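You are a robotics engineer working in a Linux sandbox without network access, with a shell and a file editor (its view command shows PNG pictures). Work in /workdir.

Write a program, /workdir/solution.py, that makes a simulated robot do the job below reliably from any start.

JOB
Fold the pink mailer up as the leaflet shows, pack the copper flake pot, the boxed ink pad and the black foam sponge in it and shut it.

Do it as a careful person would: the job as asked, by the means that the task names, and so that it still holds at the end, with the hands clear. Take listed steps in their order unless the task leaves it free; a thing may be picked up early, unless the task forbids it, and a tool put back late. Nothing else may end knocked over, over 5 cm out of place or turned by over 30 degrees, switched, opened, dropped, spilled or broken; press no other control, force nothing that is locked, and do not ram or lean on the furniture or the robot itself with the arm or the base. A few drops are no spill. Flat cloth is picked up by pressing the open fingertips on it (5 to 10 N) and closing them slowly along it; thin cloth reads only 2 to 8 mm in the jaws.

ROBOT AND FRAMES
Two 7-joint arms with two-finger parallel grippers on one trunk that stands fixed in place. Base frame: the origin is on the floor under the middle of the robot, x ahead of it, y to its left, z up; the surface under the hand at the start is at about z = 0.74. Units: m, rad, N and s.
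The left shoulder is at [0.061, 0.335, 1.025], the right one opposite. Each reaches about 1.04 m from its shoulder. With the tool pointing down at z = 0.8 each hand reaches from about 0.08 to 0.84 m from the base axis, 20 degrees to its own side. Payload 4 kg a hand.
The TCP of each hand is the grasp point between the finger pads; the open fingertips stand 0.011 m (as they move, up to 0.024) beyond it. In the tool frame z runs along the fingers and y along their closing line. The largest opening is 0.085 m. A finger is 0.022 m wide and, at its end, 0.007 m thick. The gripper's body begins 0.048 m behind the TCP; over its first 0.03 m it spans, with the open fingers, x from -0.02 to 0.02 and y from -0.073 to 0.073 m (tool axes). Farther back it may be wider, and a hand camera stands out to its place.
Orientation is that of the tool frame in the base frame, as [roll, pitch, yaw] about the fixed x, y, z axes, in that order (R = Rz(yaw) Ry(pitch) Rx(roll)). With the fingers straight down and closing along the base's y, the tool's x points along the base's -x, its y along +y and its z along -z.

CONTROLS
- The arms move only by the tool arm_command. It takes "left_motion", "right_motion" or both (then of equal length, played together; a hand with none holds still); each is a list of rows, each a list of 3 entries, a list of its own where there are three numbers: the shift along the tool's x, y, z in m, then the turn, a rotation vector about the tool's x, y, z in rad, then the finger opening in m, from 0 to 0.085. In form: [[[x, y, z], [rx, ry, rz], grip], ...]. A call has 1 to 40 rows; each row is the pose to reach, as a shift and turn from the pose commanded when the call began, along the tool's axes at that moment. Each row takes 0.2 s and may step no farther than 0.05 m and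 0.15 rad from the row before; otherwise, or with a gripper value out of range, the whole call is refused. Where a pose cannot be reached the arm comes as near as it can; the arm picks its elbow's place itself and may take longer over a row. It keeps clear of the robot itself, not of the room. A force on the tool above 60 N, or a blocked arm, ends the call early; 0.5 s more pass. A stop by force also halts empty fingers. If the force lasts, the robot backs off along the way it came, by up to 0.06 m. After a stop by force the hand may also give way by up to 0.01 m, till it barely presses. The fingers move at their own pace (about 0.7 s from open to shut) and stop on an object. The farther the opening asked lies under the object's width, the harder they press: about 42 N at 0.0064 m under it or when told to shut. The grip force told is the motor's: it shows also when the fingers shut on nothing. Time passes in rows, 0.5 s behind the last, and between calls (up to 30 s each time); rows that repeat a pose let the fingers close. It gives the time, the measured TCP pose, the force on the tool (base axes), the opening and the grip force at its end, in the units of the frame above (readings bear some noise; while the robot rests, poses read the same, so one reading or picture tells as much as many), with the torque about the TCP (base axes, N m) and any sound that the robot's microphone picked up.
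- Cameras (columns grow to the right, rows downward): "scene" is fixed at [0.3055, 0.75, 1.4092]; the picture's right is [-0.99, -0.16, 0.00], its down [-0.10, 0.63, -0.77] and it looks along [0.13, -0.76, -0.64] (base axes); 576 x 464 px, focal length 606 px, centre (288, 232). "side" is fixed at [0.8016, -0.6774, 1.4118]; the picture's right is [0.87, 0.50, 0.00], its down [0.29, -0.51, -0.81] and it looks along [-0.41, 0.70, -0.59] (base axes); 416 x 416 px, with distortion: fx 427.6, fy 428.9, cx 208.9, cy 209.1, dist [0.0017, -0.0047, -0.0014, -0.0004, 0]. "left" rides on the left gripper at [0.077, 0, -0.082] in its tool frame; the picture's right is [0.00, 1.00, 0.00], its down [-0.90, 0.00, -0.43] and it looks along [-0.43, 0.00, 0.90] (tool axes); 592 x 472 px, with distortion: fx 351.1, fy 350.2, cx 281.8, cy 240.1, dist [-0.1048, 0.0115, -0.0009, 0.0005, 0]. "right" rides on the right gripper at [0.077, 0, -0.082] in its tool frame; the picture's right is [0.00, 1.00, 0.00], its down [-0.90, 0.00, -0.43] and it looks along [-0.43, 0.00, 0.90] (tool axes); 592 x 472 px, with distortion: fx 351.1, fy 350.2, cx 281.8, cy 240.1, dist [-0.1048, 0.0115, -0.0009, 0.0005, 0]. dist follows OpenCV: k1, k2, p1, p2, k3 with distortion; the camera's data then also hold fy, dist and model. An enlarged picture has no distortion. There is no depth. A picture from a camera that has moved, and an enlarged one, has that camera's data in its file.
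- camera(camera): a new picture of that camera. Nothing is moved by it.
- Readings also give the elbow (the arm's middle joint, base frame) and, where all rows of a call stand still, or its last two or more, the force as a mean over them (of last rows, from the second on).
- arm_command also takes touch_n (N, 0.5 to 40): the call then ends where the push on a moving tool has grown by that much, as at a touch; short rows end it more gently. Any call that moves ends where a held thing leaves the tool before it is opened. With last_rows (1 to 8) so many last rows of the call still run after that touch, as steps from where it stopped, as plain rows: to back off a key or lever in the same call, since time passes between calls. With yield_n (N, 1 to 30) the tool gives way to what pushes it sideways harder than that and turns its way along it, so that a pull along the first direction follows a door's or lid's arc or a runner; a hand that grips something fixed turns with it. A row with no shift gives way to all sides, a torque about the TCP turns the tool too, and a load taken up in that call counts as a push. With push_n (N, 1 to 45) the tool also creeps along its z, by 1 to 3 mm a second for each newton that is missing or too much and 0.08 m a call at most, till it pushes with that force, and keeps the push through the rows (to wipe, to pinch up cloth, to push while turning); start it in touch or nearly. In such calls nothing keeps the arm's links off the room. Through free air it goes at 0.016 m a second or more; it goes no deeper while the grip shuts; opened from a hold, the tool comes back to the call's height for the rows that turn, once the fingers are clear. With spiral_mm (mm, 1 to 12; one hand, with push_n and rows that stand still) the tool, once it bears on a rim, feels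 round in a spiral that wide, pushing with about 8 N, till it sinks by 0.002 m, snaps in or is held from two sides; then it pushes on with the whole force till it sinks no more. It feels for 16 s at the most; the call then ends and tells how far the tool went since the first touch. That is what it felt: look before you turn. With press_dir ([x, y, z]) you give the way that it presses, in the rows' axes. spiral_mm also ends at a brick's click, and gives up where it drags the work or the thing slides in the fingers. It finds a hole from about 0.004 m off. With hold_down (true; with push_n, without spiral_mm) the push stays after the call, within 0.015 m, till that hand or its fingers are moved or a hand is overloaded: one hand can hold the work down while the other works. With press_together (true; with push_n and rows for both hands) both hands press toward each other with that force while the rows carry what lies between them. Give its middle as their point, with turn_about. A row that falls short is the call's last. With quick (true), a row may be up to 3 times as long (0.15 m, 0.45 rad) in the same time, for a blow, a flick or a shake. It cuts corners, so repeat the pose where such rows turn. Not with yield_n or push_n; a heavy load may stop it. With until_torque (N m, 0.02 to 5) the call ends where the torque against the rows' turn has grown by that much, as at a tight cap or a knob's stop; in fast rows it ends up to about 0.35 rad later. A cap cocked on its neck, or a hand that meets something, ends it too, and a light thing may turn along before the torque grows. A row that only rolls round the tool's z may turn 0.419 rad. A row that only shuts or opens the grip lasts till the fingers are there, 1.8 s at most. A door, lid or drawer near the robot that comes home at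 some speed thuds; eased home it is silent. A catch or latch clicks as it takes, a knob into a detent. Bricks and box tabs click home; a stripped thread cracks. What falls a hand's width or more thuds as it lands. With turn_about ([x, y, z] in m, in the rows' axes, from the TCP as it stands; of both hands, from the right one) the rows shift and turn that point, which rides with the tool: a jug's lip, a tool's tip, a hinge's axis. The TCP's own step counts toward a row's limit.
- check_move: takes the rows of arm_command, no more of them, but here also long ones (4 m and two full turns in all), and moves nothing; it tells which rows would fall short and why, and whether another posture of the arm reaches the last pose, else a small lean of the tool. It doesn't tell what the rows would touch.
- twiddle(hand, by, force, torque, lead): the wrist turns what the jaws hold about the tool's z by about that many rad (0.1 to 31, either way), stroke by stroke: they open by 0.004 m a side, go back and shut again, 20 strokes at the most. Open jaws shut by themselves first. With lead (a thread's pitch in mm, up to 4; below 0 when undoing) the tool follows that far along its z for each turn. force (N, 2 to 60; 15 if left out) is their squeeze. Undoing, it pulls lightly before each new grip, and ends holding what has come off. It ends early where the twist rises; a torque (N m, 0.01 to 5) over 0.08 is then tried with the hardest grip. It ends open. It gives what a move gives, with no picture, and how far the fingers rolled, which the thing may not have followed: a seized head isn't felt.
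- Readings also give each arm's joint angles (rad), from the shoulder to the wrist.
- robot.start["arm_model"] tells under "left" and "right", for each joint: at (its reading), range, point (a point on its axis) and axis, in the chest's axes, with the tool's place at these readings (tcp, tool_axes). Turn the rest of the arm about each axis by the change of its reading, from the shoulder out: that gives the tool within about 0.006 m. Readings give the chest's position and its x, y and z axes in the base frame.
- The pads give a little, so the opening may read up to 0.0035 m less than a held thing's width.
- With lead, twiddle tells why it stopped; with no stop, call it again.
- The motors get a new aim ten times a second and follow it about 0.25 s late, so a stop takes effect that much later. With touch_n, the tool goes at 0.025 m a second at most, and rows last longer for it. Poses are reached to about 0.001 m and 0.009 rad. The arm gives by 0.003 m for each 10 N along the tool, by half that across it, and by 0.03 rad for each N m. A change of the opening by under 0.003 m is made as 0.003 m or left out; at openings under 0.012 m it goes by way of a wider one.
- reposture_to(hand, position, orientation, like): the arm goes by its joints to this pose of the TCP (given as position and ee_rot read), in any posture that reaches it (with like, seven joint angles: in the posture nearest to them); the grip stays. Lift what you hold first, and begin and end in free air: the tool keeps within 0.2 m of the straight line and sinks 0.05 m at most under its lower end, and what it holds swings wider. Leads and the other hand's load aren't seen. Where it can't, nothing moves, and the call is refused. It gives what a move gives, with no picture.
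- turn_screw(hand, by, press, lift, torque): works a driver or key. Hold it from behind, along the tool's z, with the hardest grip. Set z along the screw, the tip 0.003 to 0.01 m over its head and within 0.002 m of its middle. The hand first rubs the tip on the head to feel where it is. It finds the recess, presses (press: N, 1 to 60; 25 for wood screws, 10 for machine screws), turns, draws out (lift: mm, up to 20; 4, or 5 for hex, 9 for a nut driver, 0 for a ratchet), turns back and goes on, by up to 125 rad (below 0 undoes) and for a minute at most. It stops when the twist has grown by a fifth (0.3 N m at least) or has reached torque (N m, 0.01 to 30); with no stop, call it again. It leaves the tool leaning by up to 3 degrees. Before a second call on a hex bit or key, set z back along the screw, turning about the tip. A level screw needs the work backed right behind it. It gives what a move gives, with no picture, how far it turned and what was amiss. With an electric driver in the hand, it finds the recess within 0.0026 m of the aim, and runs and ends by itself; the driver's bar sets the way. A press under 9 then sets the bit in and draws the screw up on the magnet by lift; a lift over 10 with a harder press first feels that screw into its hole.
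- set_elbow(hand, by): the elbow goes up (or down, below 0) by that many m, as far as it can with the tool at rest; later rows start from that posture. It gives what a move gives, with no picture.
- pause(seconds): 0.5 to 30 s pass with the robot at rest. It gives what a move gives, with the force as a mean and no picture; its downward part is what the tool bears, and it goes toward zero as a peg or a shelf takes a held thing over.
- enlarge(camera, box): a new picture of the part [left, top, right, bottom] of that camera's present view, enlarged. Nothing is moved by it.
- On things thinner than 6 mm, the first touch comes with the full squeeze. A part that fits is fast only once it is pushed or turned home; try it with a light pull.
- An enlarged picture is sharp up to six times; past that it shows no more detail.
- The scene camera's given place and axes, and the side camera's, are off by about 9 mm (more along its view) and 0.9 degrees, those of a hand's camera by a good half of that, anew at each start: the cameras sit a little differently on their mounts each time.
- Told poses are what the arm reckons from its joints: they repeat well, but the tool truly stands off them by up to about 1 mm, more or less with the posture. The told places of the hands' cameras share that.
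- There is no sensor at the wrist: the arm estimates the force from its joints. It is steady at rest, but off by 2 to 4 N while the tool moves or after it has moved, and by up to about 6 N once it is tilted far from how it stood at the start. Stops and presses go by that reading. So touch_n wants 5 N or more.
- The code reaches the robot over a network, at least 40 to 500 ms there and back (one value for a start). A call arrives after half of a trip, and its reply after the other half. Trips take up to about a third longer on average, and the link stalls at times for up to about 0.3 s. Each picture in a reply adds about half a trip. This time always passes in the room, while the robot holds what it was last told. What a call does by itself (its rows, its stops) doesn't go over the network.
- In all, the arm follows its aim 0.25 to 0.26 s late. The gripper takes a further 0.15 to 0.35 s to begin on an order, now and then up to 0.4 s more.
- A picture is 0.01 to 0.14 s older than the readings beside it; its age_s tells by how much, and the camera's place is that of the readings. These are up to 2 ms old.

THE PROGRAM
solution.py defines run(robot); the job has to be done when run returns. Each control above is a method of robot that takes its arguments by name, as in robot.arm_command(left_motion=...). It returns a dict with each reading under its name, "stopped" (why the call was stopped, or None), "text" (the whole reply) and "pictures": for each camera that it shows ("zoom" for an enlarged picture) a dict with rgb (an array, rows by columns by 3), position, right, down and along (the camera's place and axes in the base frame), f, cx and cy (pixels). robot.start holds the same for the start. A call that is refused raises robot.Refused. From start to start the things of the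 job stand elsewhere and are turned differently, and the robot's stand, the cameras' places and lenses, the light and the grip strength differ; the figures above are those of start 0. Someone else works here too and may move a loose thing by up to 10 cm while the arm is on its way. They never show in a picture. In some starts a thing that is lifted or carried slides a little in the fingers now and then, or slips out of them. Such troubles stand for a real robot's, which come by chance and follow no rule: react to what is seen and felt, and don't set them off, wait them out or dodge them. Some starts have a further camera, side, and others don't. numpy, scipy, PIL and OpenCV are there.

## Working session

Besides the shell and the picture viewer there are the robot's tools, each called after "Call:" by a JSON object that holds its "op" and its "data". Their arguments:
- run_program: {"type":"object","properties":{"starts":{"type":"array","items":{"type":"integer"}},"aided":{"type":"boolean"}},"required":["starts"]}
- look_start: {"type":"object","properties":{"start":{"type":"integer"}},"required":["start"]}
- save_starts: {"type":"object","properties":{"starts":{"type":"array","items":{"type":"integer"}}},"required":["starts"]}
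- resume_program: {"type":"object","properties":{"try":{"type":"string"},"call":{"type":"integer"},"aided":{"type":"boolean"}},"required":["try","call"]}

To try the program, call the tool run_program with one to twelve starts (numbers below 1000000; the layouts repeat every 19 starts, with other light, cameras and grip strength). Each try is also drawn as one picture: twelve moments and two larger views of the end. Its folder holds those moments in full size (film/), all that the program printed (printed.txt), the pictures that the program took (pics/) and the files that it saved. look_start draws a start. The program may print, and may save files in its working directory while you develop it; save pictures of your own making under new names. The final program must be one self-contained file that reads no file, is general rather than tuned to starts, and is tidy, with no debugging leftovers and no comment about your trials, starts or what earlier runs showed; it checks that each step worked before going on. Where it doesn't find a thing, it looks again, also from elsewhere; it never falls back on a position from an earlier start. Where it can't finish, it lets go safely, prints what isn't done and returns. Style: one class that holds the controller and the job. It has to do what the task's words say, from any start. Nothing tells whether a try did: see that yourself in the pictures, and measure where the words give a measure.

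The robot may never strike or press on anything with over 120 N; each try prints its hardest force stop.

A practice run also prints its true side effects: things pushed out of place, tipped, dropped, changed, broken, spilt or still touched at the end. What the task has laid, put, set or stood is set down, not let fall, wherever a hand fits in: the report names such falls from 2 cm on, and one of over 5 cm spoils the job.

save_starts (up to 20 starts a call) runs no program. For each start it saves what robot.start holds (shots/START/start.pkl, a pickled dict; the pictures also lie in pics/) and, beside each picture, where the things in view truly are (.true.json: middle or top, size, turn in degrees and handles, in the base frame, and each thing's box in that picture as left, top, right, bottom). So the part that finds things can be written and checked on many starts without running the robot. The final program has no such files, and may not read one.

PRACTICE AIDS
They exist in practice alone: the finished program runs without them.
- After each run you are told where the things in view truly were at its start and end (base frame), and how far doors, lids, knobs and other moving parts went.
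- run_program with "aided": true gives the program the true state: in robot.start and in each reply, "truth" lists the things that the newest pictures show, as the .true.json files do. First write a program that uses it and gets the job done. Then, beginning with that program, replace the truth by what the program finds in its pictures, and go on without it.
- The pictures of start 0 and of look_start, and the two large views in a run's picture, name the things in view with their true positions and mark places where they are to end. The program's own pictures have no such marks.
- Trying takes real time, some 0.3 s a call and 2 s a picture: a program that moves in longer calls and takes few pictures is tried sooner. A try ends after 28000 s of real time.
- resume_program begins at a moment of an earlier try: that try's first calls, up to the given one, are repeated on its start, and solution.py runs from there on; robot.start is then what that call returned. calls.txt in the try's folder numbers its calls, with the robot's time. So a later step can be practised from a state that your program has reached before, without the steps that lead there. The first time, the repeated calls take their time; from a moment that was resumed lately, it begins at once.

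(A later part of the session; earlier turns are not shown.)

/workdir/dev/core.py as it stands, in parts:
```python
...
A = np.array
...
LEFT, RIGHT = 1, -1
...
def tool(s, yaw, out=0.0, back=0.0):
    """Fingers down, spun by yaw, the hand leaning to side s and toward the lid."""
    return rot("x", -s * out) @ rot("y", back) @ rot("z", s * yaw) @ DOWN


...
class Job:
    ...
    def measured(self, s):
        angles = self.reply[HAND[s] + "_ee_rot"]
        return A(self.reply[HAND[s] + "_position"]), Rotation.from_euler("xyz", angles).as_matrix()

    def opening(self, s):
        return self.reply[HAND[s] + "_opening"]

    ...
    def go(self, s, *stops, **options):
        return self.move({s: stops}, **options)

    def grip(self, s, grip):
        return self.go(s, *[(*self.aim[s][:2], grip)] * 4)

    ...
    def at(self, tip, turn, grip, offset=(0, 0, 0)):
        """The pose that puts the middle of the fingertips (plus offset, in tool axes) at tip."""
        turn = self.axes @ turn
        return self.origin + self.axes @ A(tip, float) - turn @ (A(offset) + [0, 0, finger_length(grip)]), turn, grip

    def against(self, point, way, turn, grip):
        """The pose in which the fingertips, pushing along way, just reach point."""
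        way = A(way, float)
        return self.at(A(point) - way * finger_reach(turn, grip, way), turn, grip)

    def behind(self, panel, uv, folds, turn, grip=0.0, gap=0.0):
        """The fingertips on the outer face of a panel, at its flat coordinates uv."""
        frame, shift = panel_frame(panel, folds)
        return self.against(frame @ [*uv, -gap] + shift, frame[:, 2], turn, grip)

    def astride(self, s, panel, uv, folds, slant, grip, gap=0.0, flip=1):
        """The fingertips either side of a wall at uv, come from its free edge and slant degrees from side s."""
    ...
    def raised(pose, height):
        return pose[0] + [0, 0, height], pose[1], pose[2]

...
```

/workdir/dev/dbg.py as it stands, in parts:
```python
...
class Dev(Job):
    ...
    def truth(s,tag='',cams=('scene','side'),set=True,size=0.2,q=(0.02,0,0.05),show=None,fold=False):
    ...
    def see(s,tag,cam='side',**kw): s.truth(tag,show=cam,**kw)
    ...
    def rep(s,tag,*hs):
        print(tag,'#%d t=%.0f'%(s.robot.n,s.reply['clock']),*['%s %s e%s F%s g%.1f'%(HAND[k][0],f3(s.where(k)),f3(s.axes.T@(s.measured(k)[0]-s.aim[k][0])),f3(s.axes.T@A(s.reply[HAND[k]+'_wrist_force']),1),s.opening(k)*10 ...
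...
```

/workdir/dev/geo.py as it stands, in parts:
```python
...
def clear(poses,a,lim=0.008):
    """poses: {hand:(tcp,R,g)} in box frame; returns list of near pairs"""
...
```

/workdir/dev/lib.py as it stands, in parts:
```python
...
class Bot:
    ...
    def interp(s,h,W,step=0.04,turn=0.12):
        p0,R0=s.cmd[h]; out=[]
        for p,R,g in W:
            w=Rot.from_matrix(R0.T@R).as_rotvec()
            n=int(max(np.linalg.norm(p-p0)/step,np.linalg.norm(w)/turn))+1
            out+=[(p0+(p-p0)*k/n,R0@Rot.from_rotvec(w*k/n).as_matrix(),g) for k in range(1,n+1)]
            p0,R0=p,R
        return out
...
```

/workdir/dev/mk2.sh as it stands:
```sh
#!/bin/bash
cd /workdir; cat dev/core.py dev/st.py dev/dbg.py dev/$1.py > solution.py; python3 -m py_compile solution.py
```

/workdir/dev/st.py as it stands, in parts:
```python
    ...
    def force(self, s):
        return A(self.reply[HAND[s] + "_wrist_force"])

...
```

Call:
{"op": "resume_program", "data": {"try": "036_start8", "call": 82, "aided": true}}

```text
start 8: the program ran to its end; ended at 263 s after 46 calls; force stops 0; side effects: none; picture: runs/037_start8/film.png
truly, at the start (base frame, m): pink mailer middle [0.376, 0.015, 0.741], turned -89.0 degrees; copper flake pot middle [0.301, 0.36, 0.756], turned 168.0 degrees; pink mailer inside top [0.38, 0.015, 0.743], turned -89.0 degrees; boxed ink pad middle [0.312, -0.302, 0.751], turned -135.0 degrees; black foam sponge middle [0.442, -0.252, 0.749]; pink mailer right inner wall middle [0.381, -0.179, 0.741], turned to 0.0 degrees (shut 90.0, open 0.0); pink mailer right back ear middle [0.466, -0.098, 0.741], turned to 0.0 degrees (shut 90.0, open 0.0); pink mailer right wall top middle [0.38, -0.145, 0.741], turned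 to 0.0 degrees (shut 90.0, open 0.0); pink mailer right lid wing middle [0.554, -0.086, 0.741], turned to 0.0 degrees (shut 90.0, open 0.0); pink mailer right outer wall middle [0.379, -0.11, 0.741], turned to -0.0 degrees (shut 90.0, open 0.0); pink mailer left back ear middle [0.46, 0.132, 0.741], turned to 0.0 degrees (shut 90.0, open 0.0); pink mailer left wall top middle [0.372, 0.175, 0.741], turned to 0.0 degrees (shut 90.0, open 0.0); pink mailer left outer wall middle [0.373, 0.14, 0.741], turned to -0.0 degrees (shut 90.0, open 0.0); pink mailer left inner wall middle [0.371, 0.209, 0.741], turned to 0.0 degrees (shut 90.0, open 0.0); pink mailer right front ear middle [0.292, -0.102, 0.741], turned to -0.0 degrees (shut 90.0, open 0.0); pink mailer left lid wing middle [0.548, 0.125, 0.741], turned to 0.0 degrees (shut 90.0, open 0.0)
truly, at the end (base frame, m): pink mailer middle [0.518, 0.145, 0.742], turned -103.0 degrees; copper flake pot middle [0.301, 0.36, 0.756], turned 168.0 degrees; pink mailer inside top [0.522, 0.144, 0.743], turned -103.0 degrees; boxed ink pad middle [0.312, -0.302, 0.751], turned -135.0 degrees; black foam sponge middle [0.435, -0.256, 0.749]; pink mailer right front ear middle [0.457, 0.062, 0.777], turned to 78.2 degrees (shut 90.0, open 0.0); pink mailer right inner wall middle [0.479, -0.023, 0.803], turned to 0.2 degrees (shut 90.0, open 0.0); pink mailer right outer wall middle [0.491, 0.029, 0.76], turned to 35.1 degrees (shut 90.0, open 0.0); pink mailer right back ear middle [0.553, 0.039, 0.78], turned to 76.7 degrees (shut 90.0, open 0.0); pink mailer front wall middle [0.455, 0.16, 0.772], turned to 74.3 degrees (shut 90.0, open 0.0); pink mailer right wall top middle [0.485, 0.002, 0.78], turned to 7.0 degrees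 (shut 90.0, open 0.0); pink mailer back wall middle [0.593, 0.128, 0.766], turned to 49.7 degrees (shut 90.0, open 0.0); pink mailer right lid wing middle [0.624, 0.013, 0.831], turned to 0.0 degrees (shut 90.0, open 0.0); pink mailer lid middle [0.648, 0.115, 0.831], turned to -0.5 degrees (shut 90.0, open 0.0); pink mailer left front ear middle [0.5, 0.248, 0.777], turned to 76.8 degrees (shut 90.0, open 0.0); pink mailer left back ear middle [0.597, 0.227, 0.78], turned to 74.0 degrees (shut 90.0, open 0.0)
truly, parts that move: pink mailer right inner wall turns from 90 (shut) to 0 (open) degrees: 0 at the start, 0 to 13.7 on the way, 0.2 at the end; pink mailer right back ear turns from 90 (shut) to 0 (open) degrees: 0 at the start, -0.3 to 148.7 on the way, 76.7 at the end; pink mailer right wall top turns from 90 (shut) to 0 (open) degrees: 0 at the start, 0 to 22 on the way, 7 at the end; pink mailer right lid wing turns from 90 (shut) to 0 (open) degrees: 0 at the start, 0 to 0 on the way, 0 at the end; pink mailer right outer wall turns from 90 (shut) to 0 (open) degrees: -0 at the start, -0 to 90.4 on the way, 35.1 at the end; pink mailer left back ear turns from 90 (shut) to 0 (open) degrees: 0 at the start, -1.4 to 145.8 on the way, 74 at the end; pink mailer left wall top turns from 90 (shut) to 0 (open) degrees: 0 at the start, 0 to 8.6 on the way, 1 at the end; pink mailer left outer wall turns from 90 (shut) to 0 (open) degrees: -0 at the start, -0 to 6.1 on the way, 0 at the end
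  #5 alone B=48 F=74 Lfe=77 Rbe=77 Rfe=78 Ri=2 Ro=50 Rt=9 ([0.503, 0.099, 0.743], -10.0, 2)
ear #7 t=220 l [44.0 89.3 43.5] e[0.3 -0.6 -1.3] F[-0.7 -1.8 -0.4] g0.0 r [-12.0 -85.6 71.6] e[0.1 0.4 -0.6] F[1.2 0.0 1.5] g57.1
  #9 ear B=48 F=74 Lbe=74 Lfe=77 Rbe=77 Rfe=78 Ri=2 Ro=49 Rt=8 ([0.503, 0.099, 0.741], -11.0, 0)
up #10 t=225 l [19.9 88.9 26.5] e[0.6 -0.9 -0.5] F[-0.5 -1.4 2.1] g0.0 r [-12.1 -85.5 71.6] e[0.0 0.5 -0.6] F[1.4 -0.1 1.3] g57.1
left [ 30.  40.  -3. 105.  18.  26. 133.]
  #13 up B=48 F=74 Lbe=74 Lfe=77 Rbe=77 Rfe=78 Ri=2 Ro=49 Rt=8 ([0.503, 0.1, 0.742], -11.0, 0)
75 #14 t=228 r [-11.8 -75.9 62.6] e[0.1 0.8 -0.5] F[0.0 0.4 0.3] g54.5
  #17 75 B=50 F=74 Lbe=74 Lfe=77 Rbe=77 Rfe=78 Ri=1 Ro=41 Rt=8 ([0.513, 0.131, 0.742], -12.0, 0)
100 #18 t=232 r [-11.6 -74.7 53.2] e[0.5 0.2 0.0] F[0.9 0.0 0.0] g48.5
  #20 100 B=50 F=74 Lbe=74 Lfe=77 Rbe=77 Rfe=78 Ri=1 Ro=41 Rt=8 ([0.513, 0.131, 0.742], -12.0, 0)
125 #21 t=235 r [-11.9 -76.5 42.9] e[0.2 0.2 -0.3] F[-0.2 -0.1 1.6] g39.1
  #23 125 B=50 F=74 Lbe=74 Lfe=77 Rbe=77 Rfe=78 Ri=1 Ro=41 Rt=8 ([0.514, 0.131, 0.741], -12.0, 0)
150 #24 t=238 r [-11.7 -81.8 34.1] e[0.4 -0.3 -0.3] F[-0.2 1.2 0.8] g27.1
  #26 150 B=50 F=74 Lbe=74 Lfe=77 Rbe=77 Rfe=78 Ro=35 Rt=7 ([0.517, 0.142, 0.742], -13.0, 0)
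180 #27 t=242 r [-11.5 -89.8 28.4] e[0.6 0.5 0.1] F[-2.2 1.5 1.5] g9.6
  #29 180 B=50 F=74 Lbe=74 Lfe=77 Rbe=77 Rfe=78 Ro=35 Rt=7 ([0.518, 0.145, 0.742], -13.0, 0)
shut #30 t=245 r [-11.8 -89.9 28.4] e[0.3 0.4 0.1] F[-2.4 1.2 1.5] g0.0
  #32 shut B=50 F=74 Lbe=74 Lfe=77 Rbe=77 Rfe=78 Ro=35 Rt=7 ([0.518, 0.145, 0.742], -13.0, 0)
again #34 t=250 r [-11.8 -89.9 28.4] e[0.3 0.4 0.1] F[-2.4 1.2 1.5] g0.0
  #36 again B=50 F=74 Lbe=74 Lfe=77 Rbe=77 Rfe=78 Ro=35 Rt=7 ([0.518, 0.145, 0.742], -13.0, 0)
again #38 t=256 r [-11.7 -89.9 28.4] e[0.4 0.4 0.1] F[-2.3 1.3 1.4] g0.0
  #40 again B=50 F=74 Lbe=74 Lfe=77 Rbe=77 Rfe=78 Ro=35 Rt=7 ([0.518, 0.145, 0.742], -13.0, 0)
again #42 t=261 r [-11.8 -89.9 28.4] e[0.3 0.4 0.1] F[-2.3 1.3 1.5] g0.0
  #44 again B=50 F=74 Lbe=74 Lfe=77 Rbe=77 Rfe=78 Ro=35 Rt=7 ([0.518, 0.145, 0.742], -13.0, 0)
  #46 end B=50 F=74 Lbe=74 Lfe=77 Rbe=77 Rfe=78 Ro=35 Rt=7 ([0.518, 0.145, 0.742], -13.0, 0)
```

```bash
cd /workdir && cat > dev/x1.py <<'EOF'
def exp(b):
    b.folds={'front':78,'back':87}; b.origin=A([0.492,0.004,0.74]); s=RIGHT
    b.aim[LEFT]=(*b.aim[LEFT][:2],0.0); b.aim[RIGHT]=(*b.measured(RIGHT),0.0)
    b.rep('0',s); b.truth('0',set=False)
    for k in range(2):
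        b.grip(s,b.opening(s)+0.006); b.truth('open',set=False); b.grip(s,0.0); b.rep('again',s); b.truth('again',set=False)
    for k in range(3):
        b.go(s,b.raised(b.aim[s],-0.004),step=0.002); b.rep('down',s); b.truth('down',set=False)
    b.see('end',set=False,size=0.13); b.see('end',cam='scene',set=False,size=0.13)
    b.go(s,b.raised(b.aim[s],0.012),step=0.004); b.grip(s,0.04); b.see('rel',set=False,size=0.13)
EOF
dev/mk2.sh x1
```

```text
(no output)
```

Call:
{"op": "resume_program", "data": {"try": "036_start8", "call": 108, "aided": true}}

```text
start 8: the program ran to its end; ended at 272 s after 33 calls; force stops 0; side effects: order box left back ear is still touched; order box right inner is still touched; picture: runs/038_start8/film.png
truly, at the start (base frame, m): pink mailer middle [0.376, 0.015, 0.741], turned -89.0 degrees; copper flake pot middle [0.301, 0.36, 0.756], turned 168.0 degrees; pink mailer inside top [0.38, 0.015, 0.743], turned -89.0 degrees; boxed ink pad middle [0.312, -0.302, 0.751], turned -135.0 degrees; black foam sponge middle [0.442, -0.252, 0.749]; pink mailer right inner wall middle [0.381, -0.179, 0.741], turned to 0.0 degrees (shut 90.0, open 0.0); pink mailer right back ear middle [0.466, -0.098, 0.741], turned to 0.0 degrees (shut 90.0, open 0.0); pink mailer right wall top middle [0.38, -0.145, 0.741], turned to 0.0 degrees (shut 90.0, open 0.0); pink mailer right lid wing middle [0.554, -0.086, 0.741], turned to 0.0 degrees (shut 90.0, open 0.0); pink mailer right outer wall middle [0.379, -0.11, 0.741], turned to -0.0 degrees (shut 90.0, open 0.0); pink mailer left back ear middle [0.46, 0.132, 0.741], turned to 0.0 degrees (shut 90.0, open 0.0); pink mailer left wall top middle [0.372, 0.175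, 0.741], turned to 0.0 degrees (shut 90.0, open 0.0); pink mailer left outer wall middle [0.373, 0.14, 0.741], turned to -0.0 degrees (shut 90.0, open 0.0); pink mailer left inner wall middle [0.371, 0.209, 0.741], turned to 0.0 degrees (shut 90.0, open 0.0); pink mailer right front ear middle [0.292, -0.102, 0.741], turned to -0.0 degrees (shut 90.0, open 0.0); pink mailer left lid wing middle [0.548, 0.125, 0.741], turned to 0.0 degrees (shut 90.0, open 0.0)
truly, at the end (base frame, m): pink mailer middle [0.493, 0.004, 0.741], turned -89.0 degrees; copper flake pot middle [0.301, 0.36, 0.756], turned 168.0 degrees; pink mailer inside top [0.497, 0.004, 0.743], turned -89.0 degrees; boxed ink pad middle [0.312, -0.302, 0.751], turned -135.0 degrees; black foam sponge middle [0.435, -0.256, 0.749]; pink mailer right wall top middle [0.495, -0.089, 0.807], turned to 47.6 degrees (shut 90.0, open 0.0); pink mailer right inner wall middle [0.494, -0.071, 0.782], turned to 104.9 degrees (shut 90.0, open 0.0); pink mailer left back ear middle [0.524, 0.095, 0.773], turned to 88.6 degrees (shut 90.0, open 0.0); pink mailer right outer wall middle [0.495, -0.09, 0.773], turned to 88.6 degrees (shut 90.0, open 0.0); pink mailer right front ear middle [0.458, -0.088, 0.775], turned to 89.2 degrees (shut 90.0, open 0.0); pink mailer left front ear middle [0.453, 0.098, 0.775], turned to 77.0 degrees (shut 90.0, open 0.0); pink mailer left outer wall middle [0.49, 0.129, 0.742], turned to 0.3 degrees (shut 90.0, open 0.0); pink mailer left lid wing middle [0.553, 0.11, 0.86], turned to 1.3 degrees (shut 90.0, open 0.0); pink mailer left wall top middle [0.489, 0.163, 0.742], turned to 0.9 degrees (shut 90.0, open 0.0); pink mailer front wall middle [0.431, 0.002, 0.772], turned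 to 81.3 degrees (shut 90.0, open 0.0); pink mailer back wall middle [0.551, 0.005, 0.773], turned to 86.8 degrees (shut 90.0, open 0.0)
truly, parts that move: pink mailer right inner wall turns from 90 (shut) to 0 (open) degrees: 0 at the start, 0 to 124.8 on the way, 104.9 at the end; pink mailer right back ear turns from 90 (shut) to 0 (open) degrees: 0 at the start, 0 to 92.7 on the way, 89.3 at the end; pink mailer right wall top turns from 90 (shut) to 0 (open) degrees: 0 at the start, 0 to 60.5 on the way, 47.6 at the end; pink mailer right lid wing turns from 90 (shut) to 0 (open) degrees: 0 at the start, 0 to 0 on the way, 0 at the end; pink mailer right outer wall turns from 90 (shut) to 0 (open) degrees: -0 at the start, -0 to 90.6 on the way, 88.6 at the end; pink mailer left back ear turns from 90 (shut) to 0 (open) degrees: 0 at the start, 0 to 90.1 on the way, 88.6 at the end; pink mailer left wall top turns from 90 (shut) to 0 (open) degrees: 0 at the start, 0 to 1 on the way, 0.9 at the end; pink mailer left outer wall turns from 90 (shut) to 0 (open) degrees: -0 at the start, -0 to 0.8 on the way, 0.3 at the end
0 #0 t=240 r [-12.9 -85.6 33.0] e[0.0 0.0 0.0] F[-0.8 3.2 8.8] g18.5
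  #2 0 B~=87 Lbe=89 Lfe=77 Lt=1 Lw=1 Rbe=90 Rfe=90 Ri=124 Ro=90 Rt=52 ([0.492, 0.004, 0.741], 1.0, 0)
  #5 open B~=87 Lbe=89 Lfe=77 Lt=1 Lw=1 Rbe=90 Rfe=90 Ri=119 Ro=90 Rt=40 ([0.492, 0.003, 0.741], 1.0, 0)
again #6 t=247 r [-12.7 -89.4 31.3] e[0.2 -3.5 -1.7] F[-2.3 2.0 -0.2] g9.1
  #8 again B=87 Lbe=89 Lfe=77 Lt=1 Lw=1 Rbe=90 Rfe=90 Ri=123 Ro=90 Rt=57 ([0.492, 0.005, 0.742], 1.0, 0)
  #11 open B~=87 F=80 Lbe=88 Lfe=77 Lt=1 Lw=1 Rbe=90 Rfe=90 Ri=121 Ro=90 Rt=48 ([0.492, 0.003, 0.741], 1.0, 0)
again #12 t=254 r [-13.4 -89.2 30.9] e[-0.4 -3.3 -2.1] F[-1.7 0.6 -0.6] g9.1
  #14 again B=87 Lbe=89 Lfe=77 Lt=1 Lw=1 Rbe=90 Rfe=90 Ri=122 Ro=90 Rt=58 ([0.492, 0.005, 0.742], 1.0, 0)
down #15 t=257 r [-13.1 -89.0 30.8] e[-0.2 -3.2 1.8] F[-4.2 -1.8 11.5] g9.1
  #17 down B=87 Lbe=90 Lfe=77 Lt=1 Lw=1 Rbe=90 Rfe=90 Ri=120 Ro=90 Rt=59 ([0.492, 0.005, 0.741], 1.0, 0)
down #18 t=259 r [-13.1 -89.0 30.7] e[-0.2 -3.2 5.7] F[-6.5 -3.3 18.6] g9.1
  #20 down B=87 Lbe=90 Lfe=77 Lt=1 Lw=1 Rbe=90 Rfe=90 Ri=120 Ro=90 Rt=60 ([0.492, 0.005, 0.741], 1.0, 0)
down #21 t=262 r [-13.1 -88.9 30.6] e[-0.2 -3.2 9.6] F[-8.6 -3.8 26.9] g9.1
  #23 down B=87 Lbe=90 Lfe=77 Lt=1 Lw=1 Rbe=90 Rfe=90 Ri=119 Ro=90 Rt=60 ([0.493, 0.005, 0.741], 1.0, 0)
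  #26 end B=87 Lbe=90 Lfe=77 Lt=1 Lw=1 Rbe=90 Rfe=90 Ri=119 Ro=90 Rt=60 ([0.493, 0.005, 0.741], 1.0, 0)
  #29 end B=87 Lbe=90 Lfe=77 Lt=1 Lw=1 Rbe=90 Rfe=90 Ri=119 Ro=90 Rt=60 ([0.493, 0.005, 0.741], 1.0, 0)
  #33 rel B~=87 F=81 Lbe=89 Lfe=77 Lt=1 Lw=1 Rbe=89 Rfe=89 Ri=105 Ro=89 Rt=48 ([0.493, 0.004, 0.741], 1.0, 0)
```

```bash
cd /workdir && sed -n 120,124p runs/038_start8/calls.txt; cat > dev/x1.py <<'EOF'
def exp(b):
    b.folds={'front':78,'back':87}; b.origin=A([0.492,0.005,0.74]); s=RIGHT
    b.aim[LEFT]=(*b.aim[LEFT][:2],0.0); b.aim[RIGHT]=(*b.measured(RIGHT),0.0)
    def P(u,z,t,g): return b.at([u,s*0.09,z],tool(s,0,back=-t),g)
    b.grip(s,0.016); b.go(s,P(-0.012,0.031,0,0.016),P(0.012,0.028,35,0.016),step=0.01); b.rep('tilt',s); b.see('tilt',set=False,size=0.13)
    for z in (0.023,0.019,0.015,0.011):
        b.go(s,P(0.012,z,35,0.016),step=0.003); b.rep('z',s); b.truth('z',set=False)
        if b.force(s)[2]>15: break
    b.grip(s,0.0); b.rep('shut',s); b.see('shut',set=False,size=0.13)
    b.grip(s,0.016); b.rep('open',s); b.truth('open',set=False)
    b.go(s,P(0.012,0.03,35,0.016)); b.grip(s,0.04); b.see('rel',set=False,size=0.13)
EOF
dev/mk2.sh x1
```

```text
120 254.1 s arm_command
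121 254.5 s camera
122 255.1 s camera
123 256.8 s arm_command
124 257.1 s camera
```

Call:
{"op": "resume_program", "data": {"try": "038_start8", "call": 122, "aided": true}}

```text
start 8: the program ran to its end; ended at 281 s after 24 calls; force stops 0; side effects: order box left back ear is still touched; order box right inner is still touched; picture: runs/039_start8/film.png
truly, at the start (base frame, m): pink mailer middle [0.376, 0.015, 0.741], turned -89.0 degrees; copper flake pot middle [0.301, 0.36, 0.756], turned 168.0 degrees; pink mailer inside top [0.38, 0.015, 0.743], turned -89.0 degrees; boxed ink pad middle [0.312, -0.302, 0.751], turned -135.0 degrees; black foam sponge middle [0.442, -0.252, 0.749]; pink mailer right inner wall middle [0.381, -0.179, 0.741], turned to 0.0 degrees (shut 90.0, open 0.0); pink mailer right back ear middle [0.466, -0.098, 0.741], turned to 0.0 degrees (shut 90.0, open 0.0); pink mailer right wall top middle [0.38, -0.145, 0.741], turned to 0.0 degrees (shut 90.0, open 0.0); pink mailer right lid wing middle [0.554, -0.086, 0.741], turned to 0.0 degrees (shut 90.0, open 0.0); pink mailer right outer wall middle [0.379, -0.11, 0.741], turned to -0.0 degrees (shut 90.0, open 0.0); pink mailer left back ear middle [0.46, 0.132, 0.741], turned to 0.0 degrees (shut 90.0, open 0.0); pink mailer left wall top middle [0.372, 0.175, 0.741], turned to 0.0 degrees (shut 90.0, open 0.0); pink mailer left outer wall middle [0.373, 0.14, 0.741], turned to -0.0 degrees (shut 90.0, open 0.0); pink mailer left inner wall middle [0.371, 0.209, 0.741], turned to 0.0 degrees (shut 90.0, open 0.0); pink mailer right front ear middle [0.292, -0.102, 0.741], turned to -0.0 degrees (shut 90.0, open 0.0); pink mailer left lid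 wing middle [0.548, 0.125, 0.741], turned to 0.0 degrees (shut 90.0, open 0.0)
truly, at the end (base frame, m): pink mailer middle [0.497, 0.001, 0.741], turned -86.0 degrees; copper flake pot middle [0.301, 0.36, 0.756], turned 168.0 degrees; pink mailer inside top [0.501, 0.002, 0.743], turned -86.0 degrees; boxed ink pad middle [0.312, -0.302, 0.751], turned -135.0 degrees; black foam sponge middle [0.435, -0.256, 0.749]; pink mailer right inner wall middle [0.502, -0.074, 0.781], turned to 107.1 degrees (shut 90.0, open 0.0); pink mailer right outer wall middle [0.503, -0.092, 0.773], turned to 88.9 degrees (shut 90.0, open 0.0); pink mailer right wall top middle [0.503, -0.09, 0.807], turned to 48.0 degrees (shut 90.0, open 0.0); pink mailer left back ear middle [0.524, 0.095, 0.773], turned to 86.1 degrees (shut 90.0, open 0.0); pink mailer right front ear middle [0.467, -0.091, 0.775], turned to 89.3 degrees (shut 90.0, open 0.0); pink mailer left front ear middle [0.454, 0.094, 0.775], turned to 77.0 degrees (shut 90.0, open 0.0); pink mailer left outer wall middle [0.489, 0.126, 0.742], turned to 0.6 degrees (shut 90.0, open 0.0); pink mailer left wall top middle [0.487, 0.161, 0.742], turned to 0.9 degrees (shut 90.0, open 0.0); pink mailer left lid wing middle [0.553, 0.11, 0.86], turned to 1.3 degrees (shut 90.0, open 0.0); pink mailer front wall middle [0.436, -0.003, 0.772], turned to 81.0 degrees (shut 90.0, open 0.0); pink mailer back wall middle [0.555, 0.005, 0.773], turned to 87.0 degrees (shut 90.0, open 0.0)
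truly, parts that move: pink mailer right inner wall turns from 90 (shut) to 0 (open) degrees: 0 at the start, 0 to 124.8 on the way, 107.1 at the end; pink mailer right back ear turns from 90 (shut) to 0 (open) degrees: 0 at the start, 0 to 0 on the way, 0 at the end; pink mailer right wall top turns from 90 (shut) to 0 (open) degrees: 0 at the start, 0 to 60.1 on the way, 48 at the end; pink mailer right lid wing turns from 90 (shut) to 0 (open) degrees: 0 at the start, 0 to 0 on the way, 0 at the end; pink mailer right outer wall turns from 90 (shut) to 0 (open) degrees: -0 at the start, -0 to 90.5 on the way, 88.9 at the end; pink mailer left back ear turns from 90 (shut) to 0 (open) degrees: 0 at the start, 0 to 89.4 on the way, 86.1 at the end; pink mailer left wall top turns from 90 (shut) to 0 (open) degrees: 0 at the start, 0 to 0.9 on the way, 0.9 at the end; pink mailer left outer wall turns from 90 (shut) to 0 (open) degrees: -0 at the start, -0 to 0.8 on the way, 0.6 at the end
tilt #2 t=260 r [11.8 -90.5 26.6] e[-0.2 -0.7 -1.5] F[-2.8 -1.0 2.7] g16.8
  #5 tilt B=87 F=81 Lbe=86 Lfe=77 Lt=1 Lw=1 Rfe=90 Ri=121 Ro=90 Rt=50 ([0.499, 0.002, 0.741], 5.0, 0)
z #6 t=263 r [13.3 -91.0 23.7] e[1.3 -1.2 0.6] F[-1.6 -1.8 5.3] g16.8
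  #8 z B=87 F=81 Lbe=86 Lfe=77 Lt=1 Lw=1 Rfe=90 Ri=121 Ro=90 Rt=51 ([0.499, 0.002, 0.741], 5.0, 0)
z #9 t=266 r [13.6 -91.1 22.0] e[1.6 -1.3 2.9] F[-3.1 -3.9 11.7] g16.8
  #11 z B=87 F=81 Lbe=86 Lfe=77 Lt=1 Lw=1 Rfe=90 Ri=121 Ro=90 Rt=52 ([0.499, 0.002, 0.741], 5.0, 0)
z #12 t=268 r [13.6 -91.1 21.8] e[1.6 -1.3 6.8] F[-4.5 -5.4 19.5] g16.8
  #14 z B=87 F=81 Lbe=86 Lfe=77 Lt=1 Lw=1 Rfe=90 Ri=121 Ro=90 Rt=52 ([0.499, 0.002, 0.741], 5.0, 0)
shut #15 t=272 r [12.8 -91.1 20.5] e[0.6 -1.5 5.3] F[-5.4 -5.4 15.6] g10.3
  #17 shut B=87 F=81 Lbe=87 Lfe=77 Lt=1 Lw=1 Rfe=90 Ri=120 Ro=90 Rt=59 ([0.5, 0.004, 0.741], 4.0, 0)
open #18 t=275 r [11.8 -90.7 16.5] e[-0.2 -0.9 1.4] F[-4.2 -3.0 7.8] g16.1
  #20 open B=87 F=82 Lbe=86 Lfe=77 Lt=1 Lw=1 Rfe=90 Ri=115 Ro=90 Rt=60 ([0.499, 0.003, 0.741], 4.0, 0)
  #24 rel B=87 F=81 Lbe=86 Lfe=77 Lt=1 Lw=1 Rfe=89 Ri=107 Ro=89 Rt=48 ([0.497, 0.001, 0.741], 4.0, 0)
```

```bash
cd /workdir
grep -v '^$' runs/034_start8/printed.txt | cut -c1-240 | head -30; sed -n '/^def exp/,$p' runs/034_start8/solution.py | cut -c1-260; sed -n 1,200p dev/geo.py | grep -n "^def \|^class "; cat tmp/m2.py
```

```text
  #2 start Lfe=-23 Rfe=-23 ([0.383, 0.013, 0.742], 2.0, 0)
pinch #7 t=80 l [-57.3 53.0 60.0] e[0.2 -0.4 0.6] F[-0.4 -0.9 -0.2] g2.9 r [99.5 -72.4 68.2] e[-0.4 -0.7 0.4] F[1.6 -0.9 0.5] g2.9
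top #16 t=102 r [24.8 -83.0 32.6] e[0.6 -1.0 2.1] F[0.0 0.9 3.9] g3.1
right [-53. 100. -65. 120. -14.  -5. 176.]
  #18 138 B=136 F=81 Lw=1 Rfe=-23 ([0.488, 0.0, 0.743], 1.0, 1)
  #28 walls B~=70 Lfe=-23 Li=1 Lt=1 Lw=1 Rfe=-23 ([0.491, 0.001, 0.741], 0.0, 0)
  #31 20s B~=70 Lfe=-23 Li=1 Lt=1 Lw=1 Rfe=-23 ([0.491, 0.001, 0.741], 0.0, 0)
  #36 held B=68 F=85 Lbe=-1 Lfe=-23 Li=1 Lt=1 Lw=1 Rfe=-23 ([0.491, 0.001, 0.742], 0.0, 0)
  #48 R ears B~=63 Lfe=-23 Li=1 Lt=1 Lw=1 Rbe=66 Rfe=-25 Rw=36 ([0.491, 0.0, 0.741], 0.0, 0)
  #61 ears B=60 F=85 Lbe=69 Lfe=-25 Rbe=66 Rfe=-25 Ro=1 Rw=36 ([0.49, 0.001, 0.743], 0.0, 1)
ear #63 t=223 l [33.6 90.0 39.2] e[-0.5 0.0 -0.3] F[-0.7 -1.0 -0.5] g2.9 r [-58.7 -59.9 30.2] e[0.2 0.1 0.3] F[-1.5 0.9 0.1] g2.9
  #65 ear B=51 F=85 Lbe=90 Lfe=-25 Lt=1 Lw=36 Rbe=66 Rfe=-25 ([0.491, 0.0, 0.742], 0.0, 0)
up #70 t=232 l [17.7 88.8 14.9] e[-0.3 -1.1 8.3] F[-7.1 1.6 14.1] g2.9 r [-58.1 -59.5 30.1] e[0.7 0.5 0.2] F[0.1 2.2 0.6] g3.1
left [  9.  47. -37. 107.  64.  38.  92.]
  #72 up B=90 F=84 Lbe=91 Lfe=-25 Li=1 Lt=1 Lw=26 Rbe=66 Rfe=-25 ([0.492, 0.0, 0.742], -1.0, 0)
  #77 held B=91 F=82 Lbe=91 Lfe=-25 Li=1 Lt=1 Lw=24 Rbe=66 lid=3 ([0.495, -0.001, 0.742], -1.0, 0)
under #79 t=248 l [22.0 92.9 13.2] e[3.9 1.9 6.2] F[-1.1 1.2 13.4] g3.1 r [-5.9 -204.9 11.7] e[-0.4 -2.9 -0.1] F[-1.9 -5.3 2.8] g0.0
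  #81 under B=92 F=82 Lbe=91 Lfe=-25 Li=1 Lo=5 Lt=1 Lw=22 Ri=5 Ro=1 Rt=5 ([0.497, 0.004, 0.75], -1.0, 5)
88 #84 t=255 l [21.4 90.2 12.7] e[3.4 0.2 6.1] F[-0.2 0.4 10.4] g3.1 r [-5.7 -85.1 72.3] e[-0.6 0.6 0.4] F[-0.1 1.0 0.5] g56.9
  #86 88 B=92 Lbe=92 Lfe=-25 Lo=1 Lt=1 Lw=22 Rbe=66 Rfe=-25 Rt=27 Rw=36 ([0.495, 0.002, 0.742], -1.0, 0)
right [-45.  84. -74. 109.  36.  29. 156.]
120 #87 t=261 l [21.4 90.1 12.5] e[3.4 0.2 5.9] F[-0.2 0.6 10.6] g3.1 r [-4.7 -76.7 45.2] e[0.3 -0.8 0.0] F[-0.3 -1.2 1.8] g40.8
  #89 120 B=92 Lbe=93 Lfe=-25 Lt=1 Lw=22 Rbe=64 Rfe=-25 Rt=27 Rw=46 ([0.494, 0.003, 0.742], -2.0, 0)
165 #90 t=265 l [22.3 93.9 11.9] e[4.2 3.8 5.3] F[1.4 3.9 9.9] g3.1 r [-2.1 -89.9 34.9] e[2.5 -5.0 4.2] F[-2.7 -10.4 8.4] g18.5
  #92 165 B=92 Lbe=90 Lfe=-25 Lt=1 Lw=14 Rbe=64 Rfe=-25 Rt=27 Rw=64 ([0.5, 0.004, 0.742], 1.0, 0)
180 #94 t=269 l [22.6 96.4 12.2] e[4.5 6.1 5.6] F[1.1 6.4 11.7] g3.1 r [-2.7 -95.6 32.9] e[1.9 -6.0 4.6] F[-2.0 -11.3 7.6] g0.0
  #96 180 Lbe=90 Lfe=-25 Lt=1 Lw=8 Rbe=64 Rfe=-25 Rt=27 Rw=66 ([0.502, 0.006, 0.742], 2.0, 0)
right [  3.  48. -40.  98.  39.  47. 117.]
def exp(b):
    b.folds={'front':82,'back':65}; b.truth('start'); s=RIGHT
    b.pinch_front(-s,0.04,0,88); b.raise_back(s); b.park(s); b.settle_arms(); b.truth('walls',fold=True); b.robot.pause(seconds=20); b.truth('20s',fold=True)
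    b.hold_front(LEFT); b.truth('held',set=False); b.fold_ears(RIGHT); b.park(RIGHT); b.let_go(LEFT); b.park(LEFT); b.truth('R ears',fold=True)
    b.hold_front(RIGHT); b.fold_ears(LEFT); b.park(LEFT); b.see('ears',set=False,fold=True)
    b.hold_back_ear(LEFT); b.let_go(RIGHT); b.park(RIGHT); b.truth('held',set=False)
    b.roll_side(RIGHT)
7:def rx(a): return Rot.from_euler('x',a,degrees=True).as_matrix()
8:def ry(a): return Rot.from_euler('y',a,degrees=True).as_matrix()
9:def rz(a): return Rot.from_euler('z',a,degrees=True).as_matrix()
11:def rod(a,t):
13:def fk(h,q):
20:def ik(h,q,p,R,n=30,null=0.1):
29:def tip(g): return float(np.interp(g,[0,.02,.04,.055,.07,.085],[.024,.024,.0224,.0199,.016,.0108]))
30:def boxpts(lo,hi,d=3.):
33:def bar(a,b,r,w):
37:def hand(g):
50:def rect(u0,u1,v0,v1): return [(u0,v0),(u1,v0),(u1,v1),(u0,v1)]
61:def frames(a):
71:def pdist(P,poly):
76:def clear(poses,a,lim=0.008):
91:def draw(poses,a,views=((0,90),(90,0),(0,0)),size=420,span=0.5,c=(0.03,0,0.08)):
103:def T(q,R,g,off=(0,0,0)): return (A(q,float)-R@(A([0,0,tip(g)])+A(off)),R,g)
105:def reach(h,path,o,q=None,verbose=False):
import sys; sys.path[:0]=['/workdir/dev']; from mock import *
import geo
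j,m,sol=job(0.49,verbose=None); j.origin=np.zeros(3)
def dist(p,a,names):
    F=geo.frames(a); P=np.vstack([v[::3] for v in geo.hand(0).values()])@p[1].T+p[0]; o=[]
    for n in names:
        Q=(P-F[n][1])@F[n][0]; Q=Q[np.abs(Q[:,2])<0.05]; o.append(geo.pdist(Q,geo.PAN[n][2]).min() if len(Q) else .05)
    return min(o)*1000, P[:,2].min()*1000
ear=('back ear',1)
for name,sch in (('20,48',lambda a:(20,48,0)),('20,60',lambda a:(20,60,0)),('90>20,55',lambda a:(90-a*.45,55,0)),('90>20,60>55,-10',lambda a:(90-a*.45,60-a/30,-a/15)),('60,58',lambda a:(60,58,-a/15)),('90,58',lambda a:(90,58,-a/10))):
  r=[]
  for a in (-20,0,30,60,90,120,155):
    y,o,bk=sch(max(a,0)); p=j.behind(ear,(.086,.126),{'back':64,ear:a},sol.tool(1,y,out=o,back=bk))
    r.append('%2.0f/%2.0f'%(min(dist(p,{'B':B},['Lw','lid'])[0] for B in(58,64,72)),dist(p,{'F':85,'Lfe':82},['Lfe','Li','Lo'])[0]))
  print('%-18s'%name,*r)
```

```bash
cd /workdir && sed -n 28,125p dev/geo.py | cut -c1-220; cat dev/mock.py | cut -c1-220
```

```text
    return q,np.linalg.norm(p-pc)+0.3*Rot.from_matrix(R@Rc.T).magnitude()
def tip(g): return float(np.interp(g,[0,.02,.04,.055,.07,.085],[.024,.024,.0224,.0199,.016,.0108]))
def boxpts(lo,hi,d=3.):
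    g=[np.linspace(a,b,max(2,int(abs(b-a)/d)+2)) for a,b in zip(lo,hi)]; G=np.stack(np.meshgrid(*g,indexing='ij'),-1)
    m=np.ones(G.shape[:3],bool); m[1:-1,1:-1,1:-1]=False; return G[m]
def bar(a,b,r,w):
    a=A(a,float);b=A(b,float);L=np.linalg.norm(b-a); t=(b-a)/L; n=A([-t[1],t[0]]); B=boxpts((-w,-r*.7,-r),(w,L+r*.7,r),4)
    yz=a+B[:,1:2]*t+B[:,2:3]*n; return np.c_[B[:,0],yz]
_H={}
def hand(g):
    """dict part -> points in tool frame (m)"""
    k=round(g*1000)
    if k in _H: return _H[k]
    h=k/2; t=tip(g)*1000; J=A([7.8+h,t-44.9]); an=np.arctan2(J[1]+77,J[0]-12.7)-np.arctan2(43,37.6)
    K=A([30.6,-83.6])+A([[np.cos(an),-np.sin(an)],[np.sin(an),np.cos(an)]])@A([31.5,-4]); M=J+A([17.8,-6.5])
    tipb=np.vstack([boxpts((-11,h,t-37.5),(11,h+4,t),2.5),boxpts((-11,h+4,t-37.5),(11,h+6.7,t-1),2.5),boxpts((-7.5,h+6.7,t-40),(7.5,h+13,t-7))])
    link=np.vstack([bar((12.7,-77),J,6,19),bar(J,M,6,12),bar(M,K,6,12.5),bar((30.6,-83.6),K,6,6)])
    a=np.linspace(0,2*np.pi,40); cyl=A([[37.5*np.cos(x),37.5*np.sin(x),z] for x in a for z in np.arange(-310,-102,8)])
    body=np.vstack([cyl,boxpts((-15,-22,-70),(15,22,-50),4),boxpts((-16,-42,-103),(16,42,-70),5),boxpts((-53,-18,-121),(-31,18,-85),5),boxpts((35,-45,-165),(77,45,-137),6)])
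    cam=np.vstack([boxpts((-12.5,-18,-12.5),(12.5,18,12.5),4)@ry(-25).T+A([80,0,-99]),boxpts((38,-8,-124),(68,8,-108),6)])
    m=A([1,-1,1]); _H[k]={'fing+':tipb/1e3,'fing-':tipb*m/1e3,'link':np.vstack([link,link*m])/1e3,'body':body/1e3,'cam':cam/1e3}
    return _H[k]
def rect(u0,u1,v0,v1): return [(u0,v0),(u1,v0),(u1,v1),(u0,v1)]
PAN={'base':(None,None,rect(-56.5,56.5,-93.5,93.5)),
 'F':('base',('u',-56.5,-1),rect(-120,-56.5,-90,90)),'B':('base',('u',56.5,1),rect(56.5,120,-90,90)),
 'lid':('B',('u',120,1),rect(120,229.5,-82,82)),'tuck':('lid',('u',229.5,1),[(229.5,-77.5),(270,-77.5),(282,-71),(286.5,-59),(286.5,59),(282,71),(270,77.5),(229.5,77.5)])}
for S,s in(('L',1),('R',-1)):
    m=lambda P,k=1:[(u*k,v*s) for u,v in P]
    ear=[(117.5,90),(115.5,119),(102,142.5),(63,142.5),(60,139),(60,90)]
    PAN[S+'fe']=('F',('v',90*s,s),m(ear,-1)); PAN[S+'be']=('B',('v',90*s,s),m(ear))
    PAN[S+'o']=('base',('v',93.5*s,s),m(rect(-58,58,93.5,157))); PAN[S+'t']=(S+'o',('v',157*s,s),m(rect(-54,54,157,163.3)))
    PAN[S+'i']=(S+'t',('v',163.3*s,s),m([(-54,163.3),(54,163.3),(51.5,224),(-51.5,224)]))
    PAN[S+'w']=('lid',('v',82*s,s),m([(123,82),(126,94),(132,105),(141,117),(152,127),(168,136.5),(204,136.5),(223,82)]))
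def frames(a):
    """panel -> (R,t): flat box coords (m; mid plane z=.0015) -> box coords"""
    F={'base':(np.eye(3),np.zeros(3))}
    for n,(par,hg,_) in PAN.items():
        if par is None: continue
        R0,t0=F[par]; th=a.get(n,0)
        if hg[0]=='u': R=ry(-th*hg[2]); p=A([hg[1]/1e3,0,0.0015])
        else: R=rx(th*hg[2]); p=A([0,hg[1]/1e3,0.0015])
        F[n]=(R0@R,t0+R0@(p-R@p))
    return F
def pdist(P,poly):
    poly=A(poly)/1e3; a=poly; e=np.roll(poly,-1,0)-poly; d=P[:,None,:2]-a; t=np.clip((d*e).sum(-1)/(e*e).sum(-1),0,1)
    dd=np.linalg.norm(d-t[...,None]*e,axis=-1).min(1); cr=e[:,0]*d[...,1]-e[:,1]*d[...,0]; ins=(cr>0).all(1)|(cr<0).all(1)
    dz=np.abs(P[:,2]-0.0015)-0.0015
    return np.where(ins,dz,np.hypot(dd,np.maximum(dz,0)))
def clear(poses,a,lim=0.008):
    """poses: {hand:(tcp,R,g)} in box frame; returns list of near pairs"""
    F=frames(a); out=[]; allp={}
    for h,(p,R,g) in poses.items():
        H={k:v@R.T+p for k,v in hand(g).items()}; allp[h]=np.vstack(list(H.values()))
        for k,P in H.items():
            if P[:,2].min()<lim: out.append((h[0]+':'+k,'table',P[:,2].min()))
            for n,(Rn,tn) in F.items():
                Q=(P-tn)@Rn; Q=Q[np.abs(Q[:,2])<lim+0.003]
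                if len(Q):
                    d=pdist(Q,PAN[n][2]).min()
                    if d<lim: out.append((h[0]+':'+k,n,d))
    s=' '.join('%s-%s %.0f'%(x,y,d*1e3) for x,y,d in out)
    if len(allp)==2: s+=' | hands %.0f'%(cKDTree(allp['left']).query(allp['right'])[0].min()*1e3)
    return s
def draw(poses,a,views=((0,90),(90,0),(0,0)),size=420,span=0.5,c=(0.03,0,0.08)):
    F=frames(a); ims=[]
    for az,el in views:
        fw=rz(az)@ry(el)@A([1,0,0]); rt=rz(az)@A([0,-1,0]); dn=np.cross(fw,rt); im=np.full((size,size,3),255,np.uint8)
        px=lambda P:np.c_[(P-c)@rt,(P-c)@dn]*size/span+size/2
        for h,(p,R,g) in poses.items():
            for k,v in hand(g).items():
                X=px(v@R.T+p).astype(int); X=X[(X>=0).all(1)&(X<size).all(1)]; im[X[:,1],X[:,0]]=(0,0,200) if h=='left' else (0,130,0)
        for n,(R,t) in F.items():
            P=np.c_[A(PAN[n][2])/1e3,np.full(len(PAN[n][2]),0.0015)]@R.T+t; cv2.polylines(im,[px(P).astype(np.int32)],True,(220,0,60),1,cv2.LINE_AA)
        ims.append(im)
    return np.hstack(ims)
def T(q,R,g,off=(0,0,0)): return (A(q,float)-R@(A([0,0,tip(g)])+A(off)),R,g)
Q0={'left':[0.07,0.48,-0.46,1.32,0.21,1.39,2.62],'right':[0.07,0.48,-0.46,1.32,0.21,1.39,2.62]}
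def reach(h,path,o,q=None,verbose=False):
    """follow box-frame path (dense); returns worst error and joint ranges"""
    q=A(Q0[h] if q is None else q); worst=0; Q=[]; p0,R0=fk(h,q)[:2]
    for p,R,g in path:
        p=p+o; w=Rot.from_matrix(R0.T@R).as_rotvec(); n=int(max(np.linalg.norm(p-p0)/0.05,np.linalg.norm(w)/0.15))+1
        for k in range(1,n+1): q,e=ik(h,q,p0+(p-p0)*k/n,R0@Rot.from_rotvec(w*k/n).as_matrix(),8 if k<n else 20)
        p0,R0=p,R; worst=max(worst,e); Q.append(q)
        if verbose: print(np.degrees(q).round(),round(e,3))
    return worst,A(Q)
"""kinematic stand-in for the robot: reach checks only"""
import sys; sys.path[:0]=['/workdir','/workdir/dev']
import numpy as np, geo
from scipy.spatial.transform import Rotation as Rot
A=np.array; np.set_printoptions(suppress=True,linewidth=170)
class Refused(Exception): pass
class Mock:
    Refused=Refused
    def __init__(s,q=None,verbose=True):
        s.q={h:A(geo.AM[h]['at'],float) for h in('left','right')} if q is None else {h:A(v,float) for h,v in q.items()}
        s.aim={h:geo.fk(h,s.q[h])[:2] for h in s.q}; s.g={h:0.085 for h in s.q}; s.t=0; s.n=0; s.bad=0; s.verbose=verbose; s.log=[]; s.start=s.read()
    def read(s,text=''):
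        r={'text':text,'stopped':None,'clock':s.t,'pictures':{}}
        for h in s.q:
            p,R=s.aim[h]; r.update({h+'_position':p.tolist(),h+'_ee_rot':Rot.from_matrix(R).as_euler('xyz').tolist(),h+'_opening':max(s.g[h],0.002),h+'_wrist_force':[0,0,50.],h+'_joint angles':s.q[h].tolist(),h+'_ft_torq
        return r
    def arm_command(s,left_motion=None,right_motion=None,**kw):
        s.n+=1; out=[]
        for h,m in(('left',left_motion),('right',right_motion)):
            if not m: continue
            p0,R0=s.aim[h]; worst=0; Q=[]
            for d,w,g in m:
                p=p0+R0@A(d); R=R0@Rot.from_rotvec(w).as_matrix(); s.q[h],e=geo.ik(h,s.q[h],p,R,8); worst=max(worst,e); Q.append(s.q[h]); s.g[h]=g
                s.log.append((s.n,h,p,R,g))
            s.aim[h]=(p,R); Q=np.degrees(Q); mar=np.minimum(Q-np.degrees(geo.LIM[:,0]),np.degrees(geo.LIM[:,1])-Q).min(0)
            s.bad+=worst>0.003
            if s.verbose or worst>0.003: out.append('%s %s near:J%d %.0f |J6|min %.0f%s'%(h[0],Q[-1].round().astype(int),mar.argmin()+1,mar.min(),np.abs(Q[:,5]).min(),' SHORT %.3f'%worst if worst>0.003 else ''))
        s.t+=0.2*len(left_motion or right_motion)+0.7
        if out and s.verbose is not None:
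            f=sys._getframe(1)
            while f.f_code.co_name in('move','go','grip','g'): f=f.f_back
            print(s.n,f.f_code.co_name,*out)
        return s.read()
    def reposture_to(s,hand,position,orientation,like):
        R=Rot.from_euler('xyz',orientation).as_matrix(); s.q[hand],e=geo.ik(hand,like,A(position),R,40,null=0); s.aim[hand]=(A(position),R); s.t+=3
        if s.verbose: print('reposture',hand,np.degrees(s.q[hand]).round(),round(e,3))
        return s.read()
    def pause(s,seconds): return s.read()
def job(x=0.48,y=0.0,heading=0,verbose=True):
    import solution as sol
    class J(sol.Job):
        def see(s,*a,**k): pass
        truth=rep=joints=see
    m=Mock(verbose=verbose); j=J(m); j.origin=A([x,y,0.74]); j.axes=geo.rz(heading); j.folds={'front':75,'back':69}
    return j,m,sol
```

```bash
cd /workdir && cat > tmp/m3.py <<'EOF'
import sys; sys.path[:0]=['/workdir/dev']; from mock import *
import geo
j,m,sol=job(0.49,verbose=None); j.origin=np.zeros(3); tool=sol.tool
s=-1
hold=j.against([0.024,s*0.02,0.003],[0,0,-1],tool(-s,180,back=22),0.085)
for r in (-0.107,-0.1):
 for a in (143,155,168):
  p=j.behind("front", (-0.107, s * 0.035), {"front": a}, tool(s,90,back=-25)); p=j.behind("front", (r, s * 0.035), {"front": a}, tool(s,90,back=-25))
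  print(r,a,geo.clear({'left':hold,'right':p},{'F':a,'Lfe':-40,'Rfe':-40}))
s=1; ear=('front ear',s)
hold=(*j.astride(-s,"front",(-0.085,-s*0.06),{"front":85},10,0.0)[:2],0.0)
for a in (-60,-35,-10,20,60,100,155):
  out=np.interp(a,[-60,20],[0,48]); yaw=np.interp(a,[-60,20],[20,20])
  p=j.behind(ear,(-0.092,s*0.127),{"front":85,ear:a},tool(s,yaw,out=out,back=np.interp(a,[-60,20],[0,15])))
  print(a,(p[0]+p[1][:,2]*0.024).round(3),geo.clear({'left':p,'right':hold},{'F':85,'B':65,'Lfe':a,'Rfe':-30}).replace('r:fing+-F 0','').replace('r:fing--F 0',''))
EOF
python3 tmp/m3.py
```

```text
-0.107 143 l:fing+-table 3 l:fing+-base 0 l:fing--table 3 l:fing--base 0 r:fing+-F 0 r:fing--F 1 | hands 14
-0.107 155 l:fing+-table 3 l:fing+-base 0 l:fing--table 3 l:fing--base 0 r:fing+-F -0 r:fing--F -0 | hands 6
-0.107 168 l:fing+-table 3 l:fing+-base 0 l:fing--table 3 l:fing--base 0 r:fing+-F 1 r:fing--F -0 | hands 0
-0.1 143 l:fing+-table 3 l:fing+-base 0 l:fing--table 3 l:fing--base 0 r:fing+-F -0 r:fing--F 1 | hands 18
-0.1 155 l:fing+-table 3 l:fing+-base 0 l:fing--table 3 l:fing--base 0 r:fing+-F -0 r:fing--F 0 | hands 11
-0.1 168 l:fing+-table 3 l:fing+-base 0 l:fing--table 3 l:fing--base 0 r:fing+-F 1 r:fing--base 8 r:fing--F -0 | hands 6
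-60 [-0.099  0.096  0.033] l:fing+-Lfe -1 l:fing--Lfe 3 r:fing+-F -1 r:fing--F -1 r:link-F 2 r:link-Rfe 6 | hands 38
-35 [-0.092  0.113  0.034] l:fing+-Lfe -1 l:fing--Lfe -1 r:fing+-F -1 r:fing--F -1 r:link-F 2 r:link-Rfe 6 | hands 69
-10 [-0.079  0.124  0.035] l:fing+-Lfe -1 l:fing--Lfe -1 r:fing+-F -1 r:fing--F -1 r:link-F 2 r:link-Rfe 6 | hands 105
20 [-0.06   0.13   0.037] l:fing+-Lfe 3 l:fing--Lfe -1 r:fing+-F -1 r:fing--F -1 r:link-F 2 r:link-Rfe 6 | hands 142
60 [-0.033  0.118  0.039] l:fing+-Lfe 5 l:fing--Lfe -1 r:fing+-F -1 r:fing--F -1 r:link-F 2 r:link-Rfe 6 | hands 137
100 [-0.022  0.091  0.04 ] l:fing+-Lfe 3 l:fing--Lfe 0 r:fing+-F -1 r:fing--F -1 r:link-F 2 r:link-Rfe 6 | hands 116
155 [-0.034  0.061  0.039] l:fing+-Lfe -0 l:fing--Lfe 0 r:fing+-F -1 r:fing--F -1 r:link-F 2 r:link-Rfe 6 | hands 86
```

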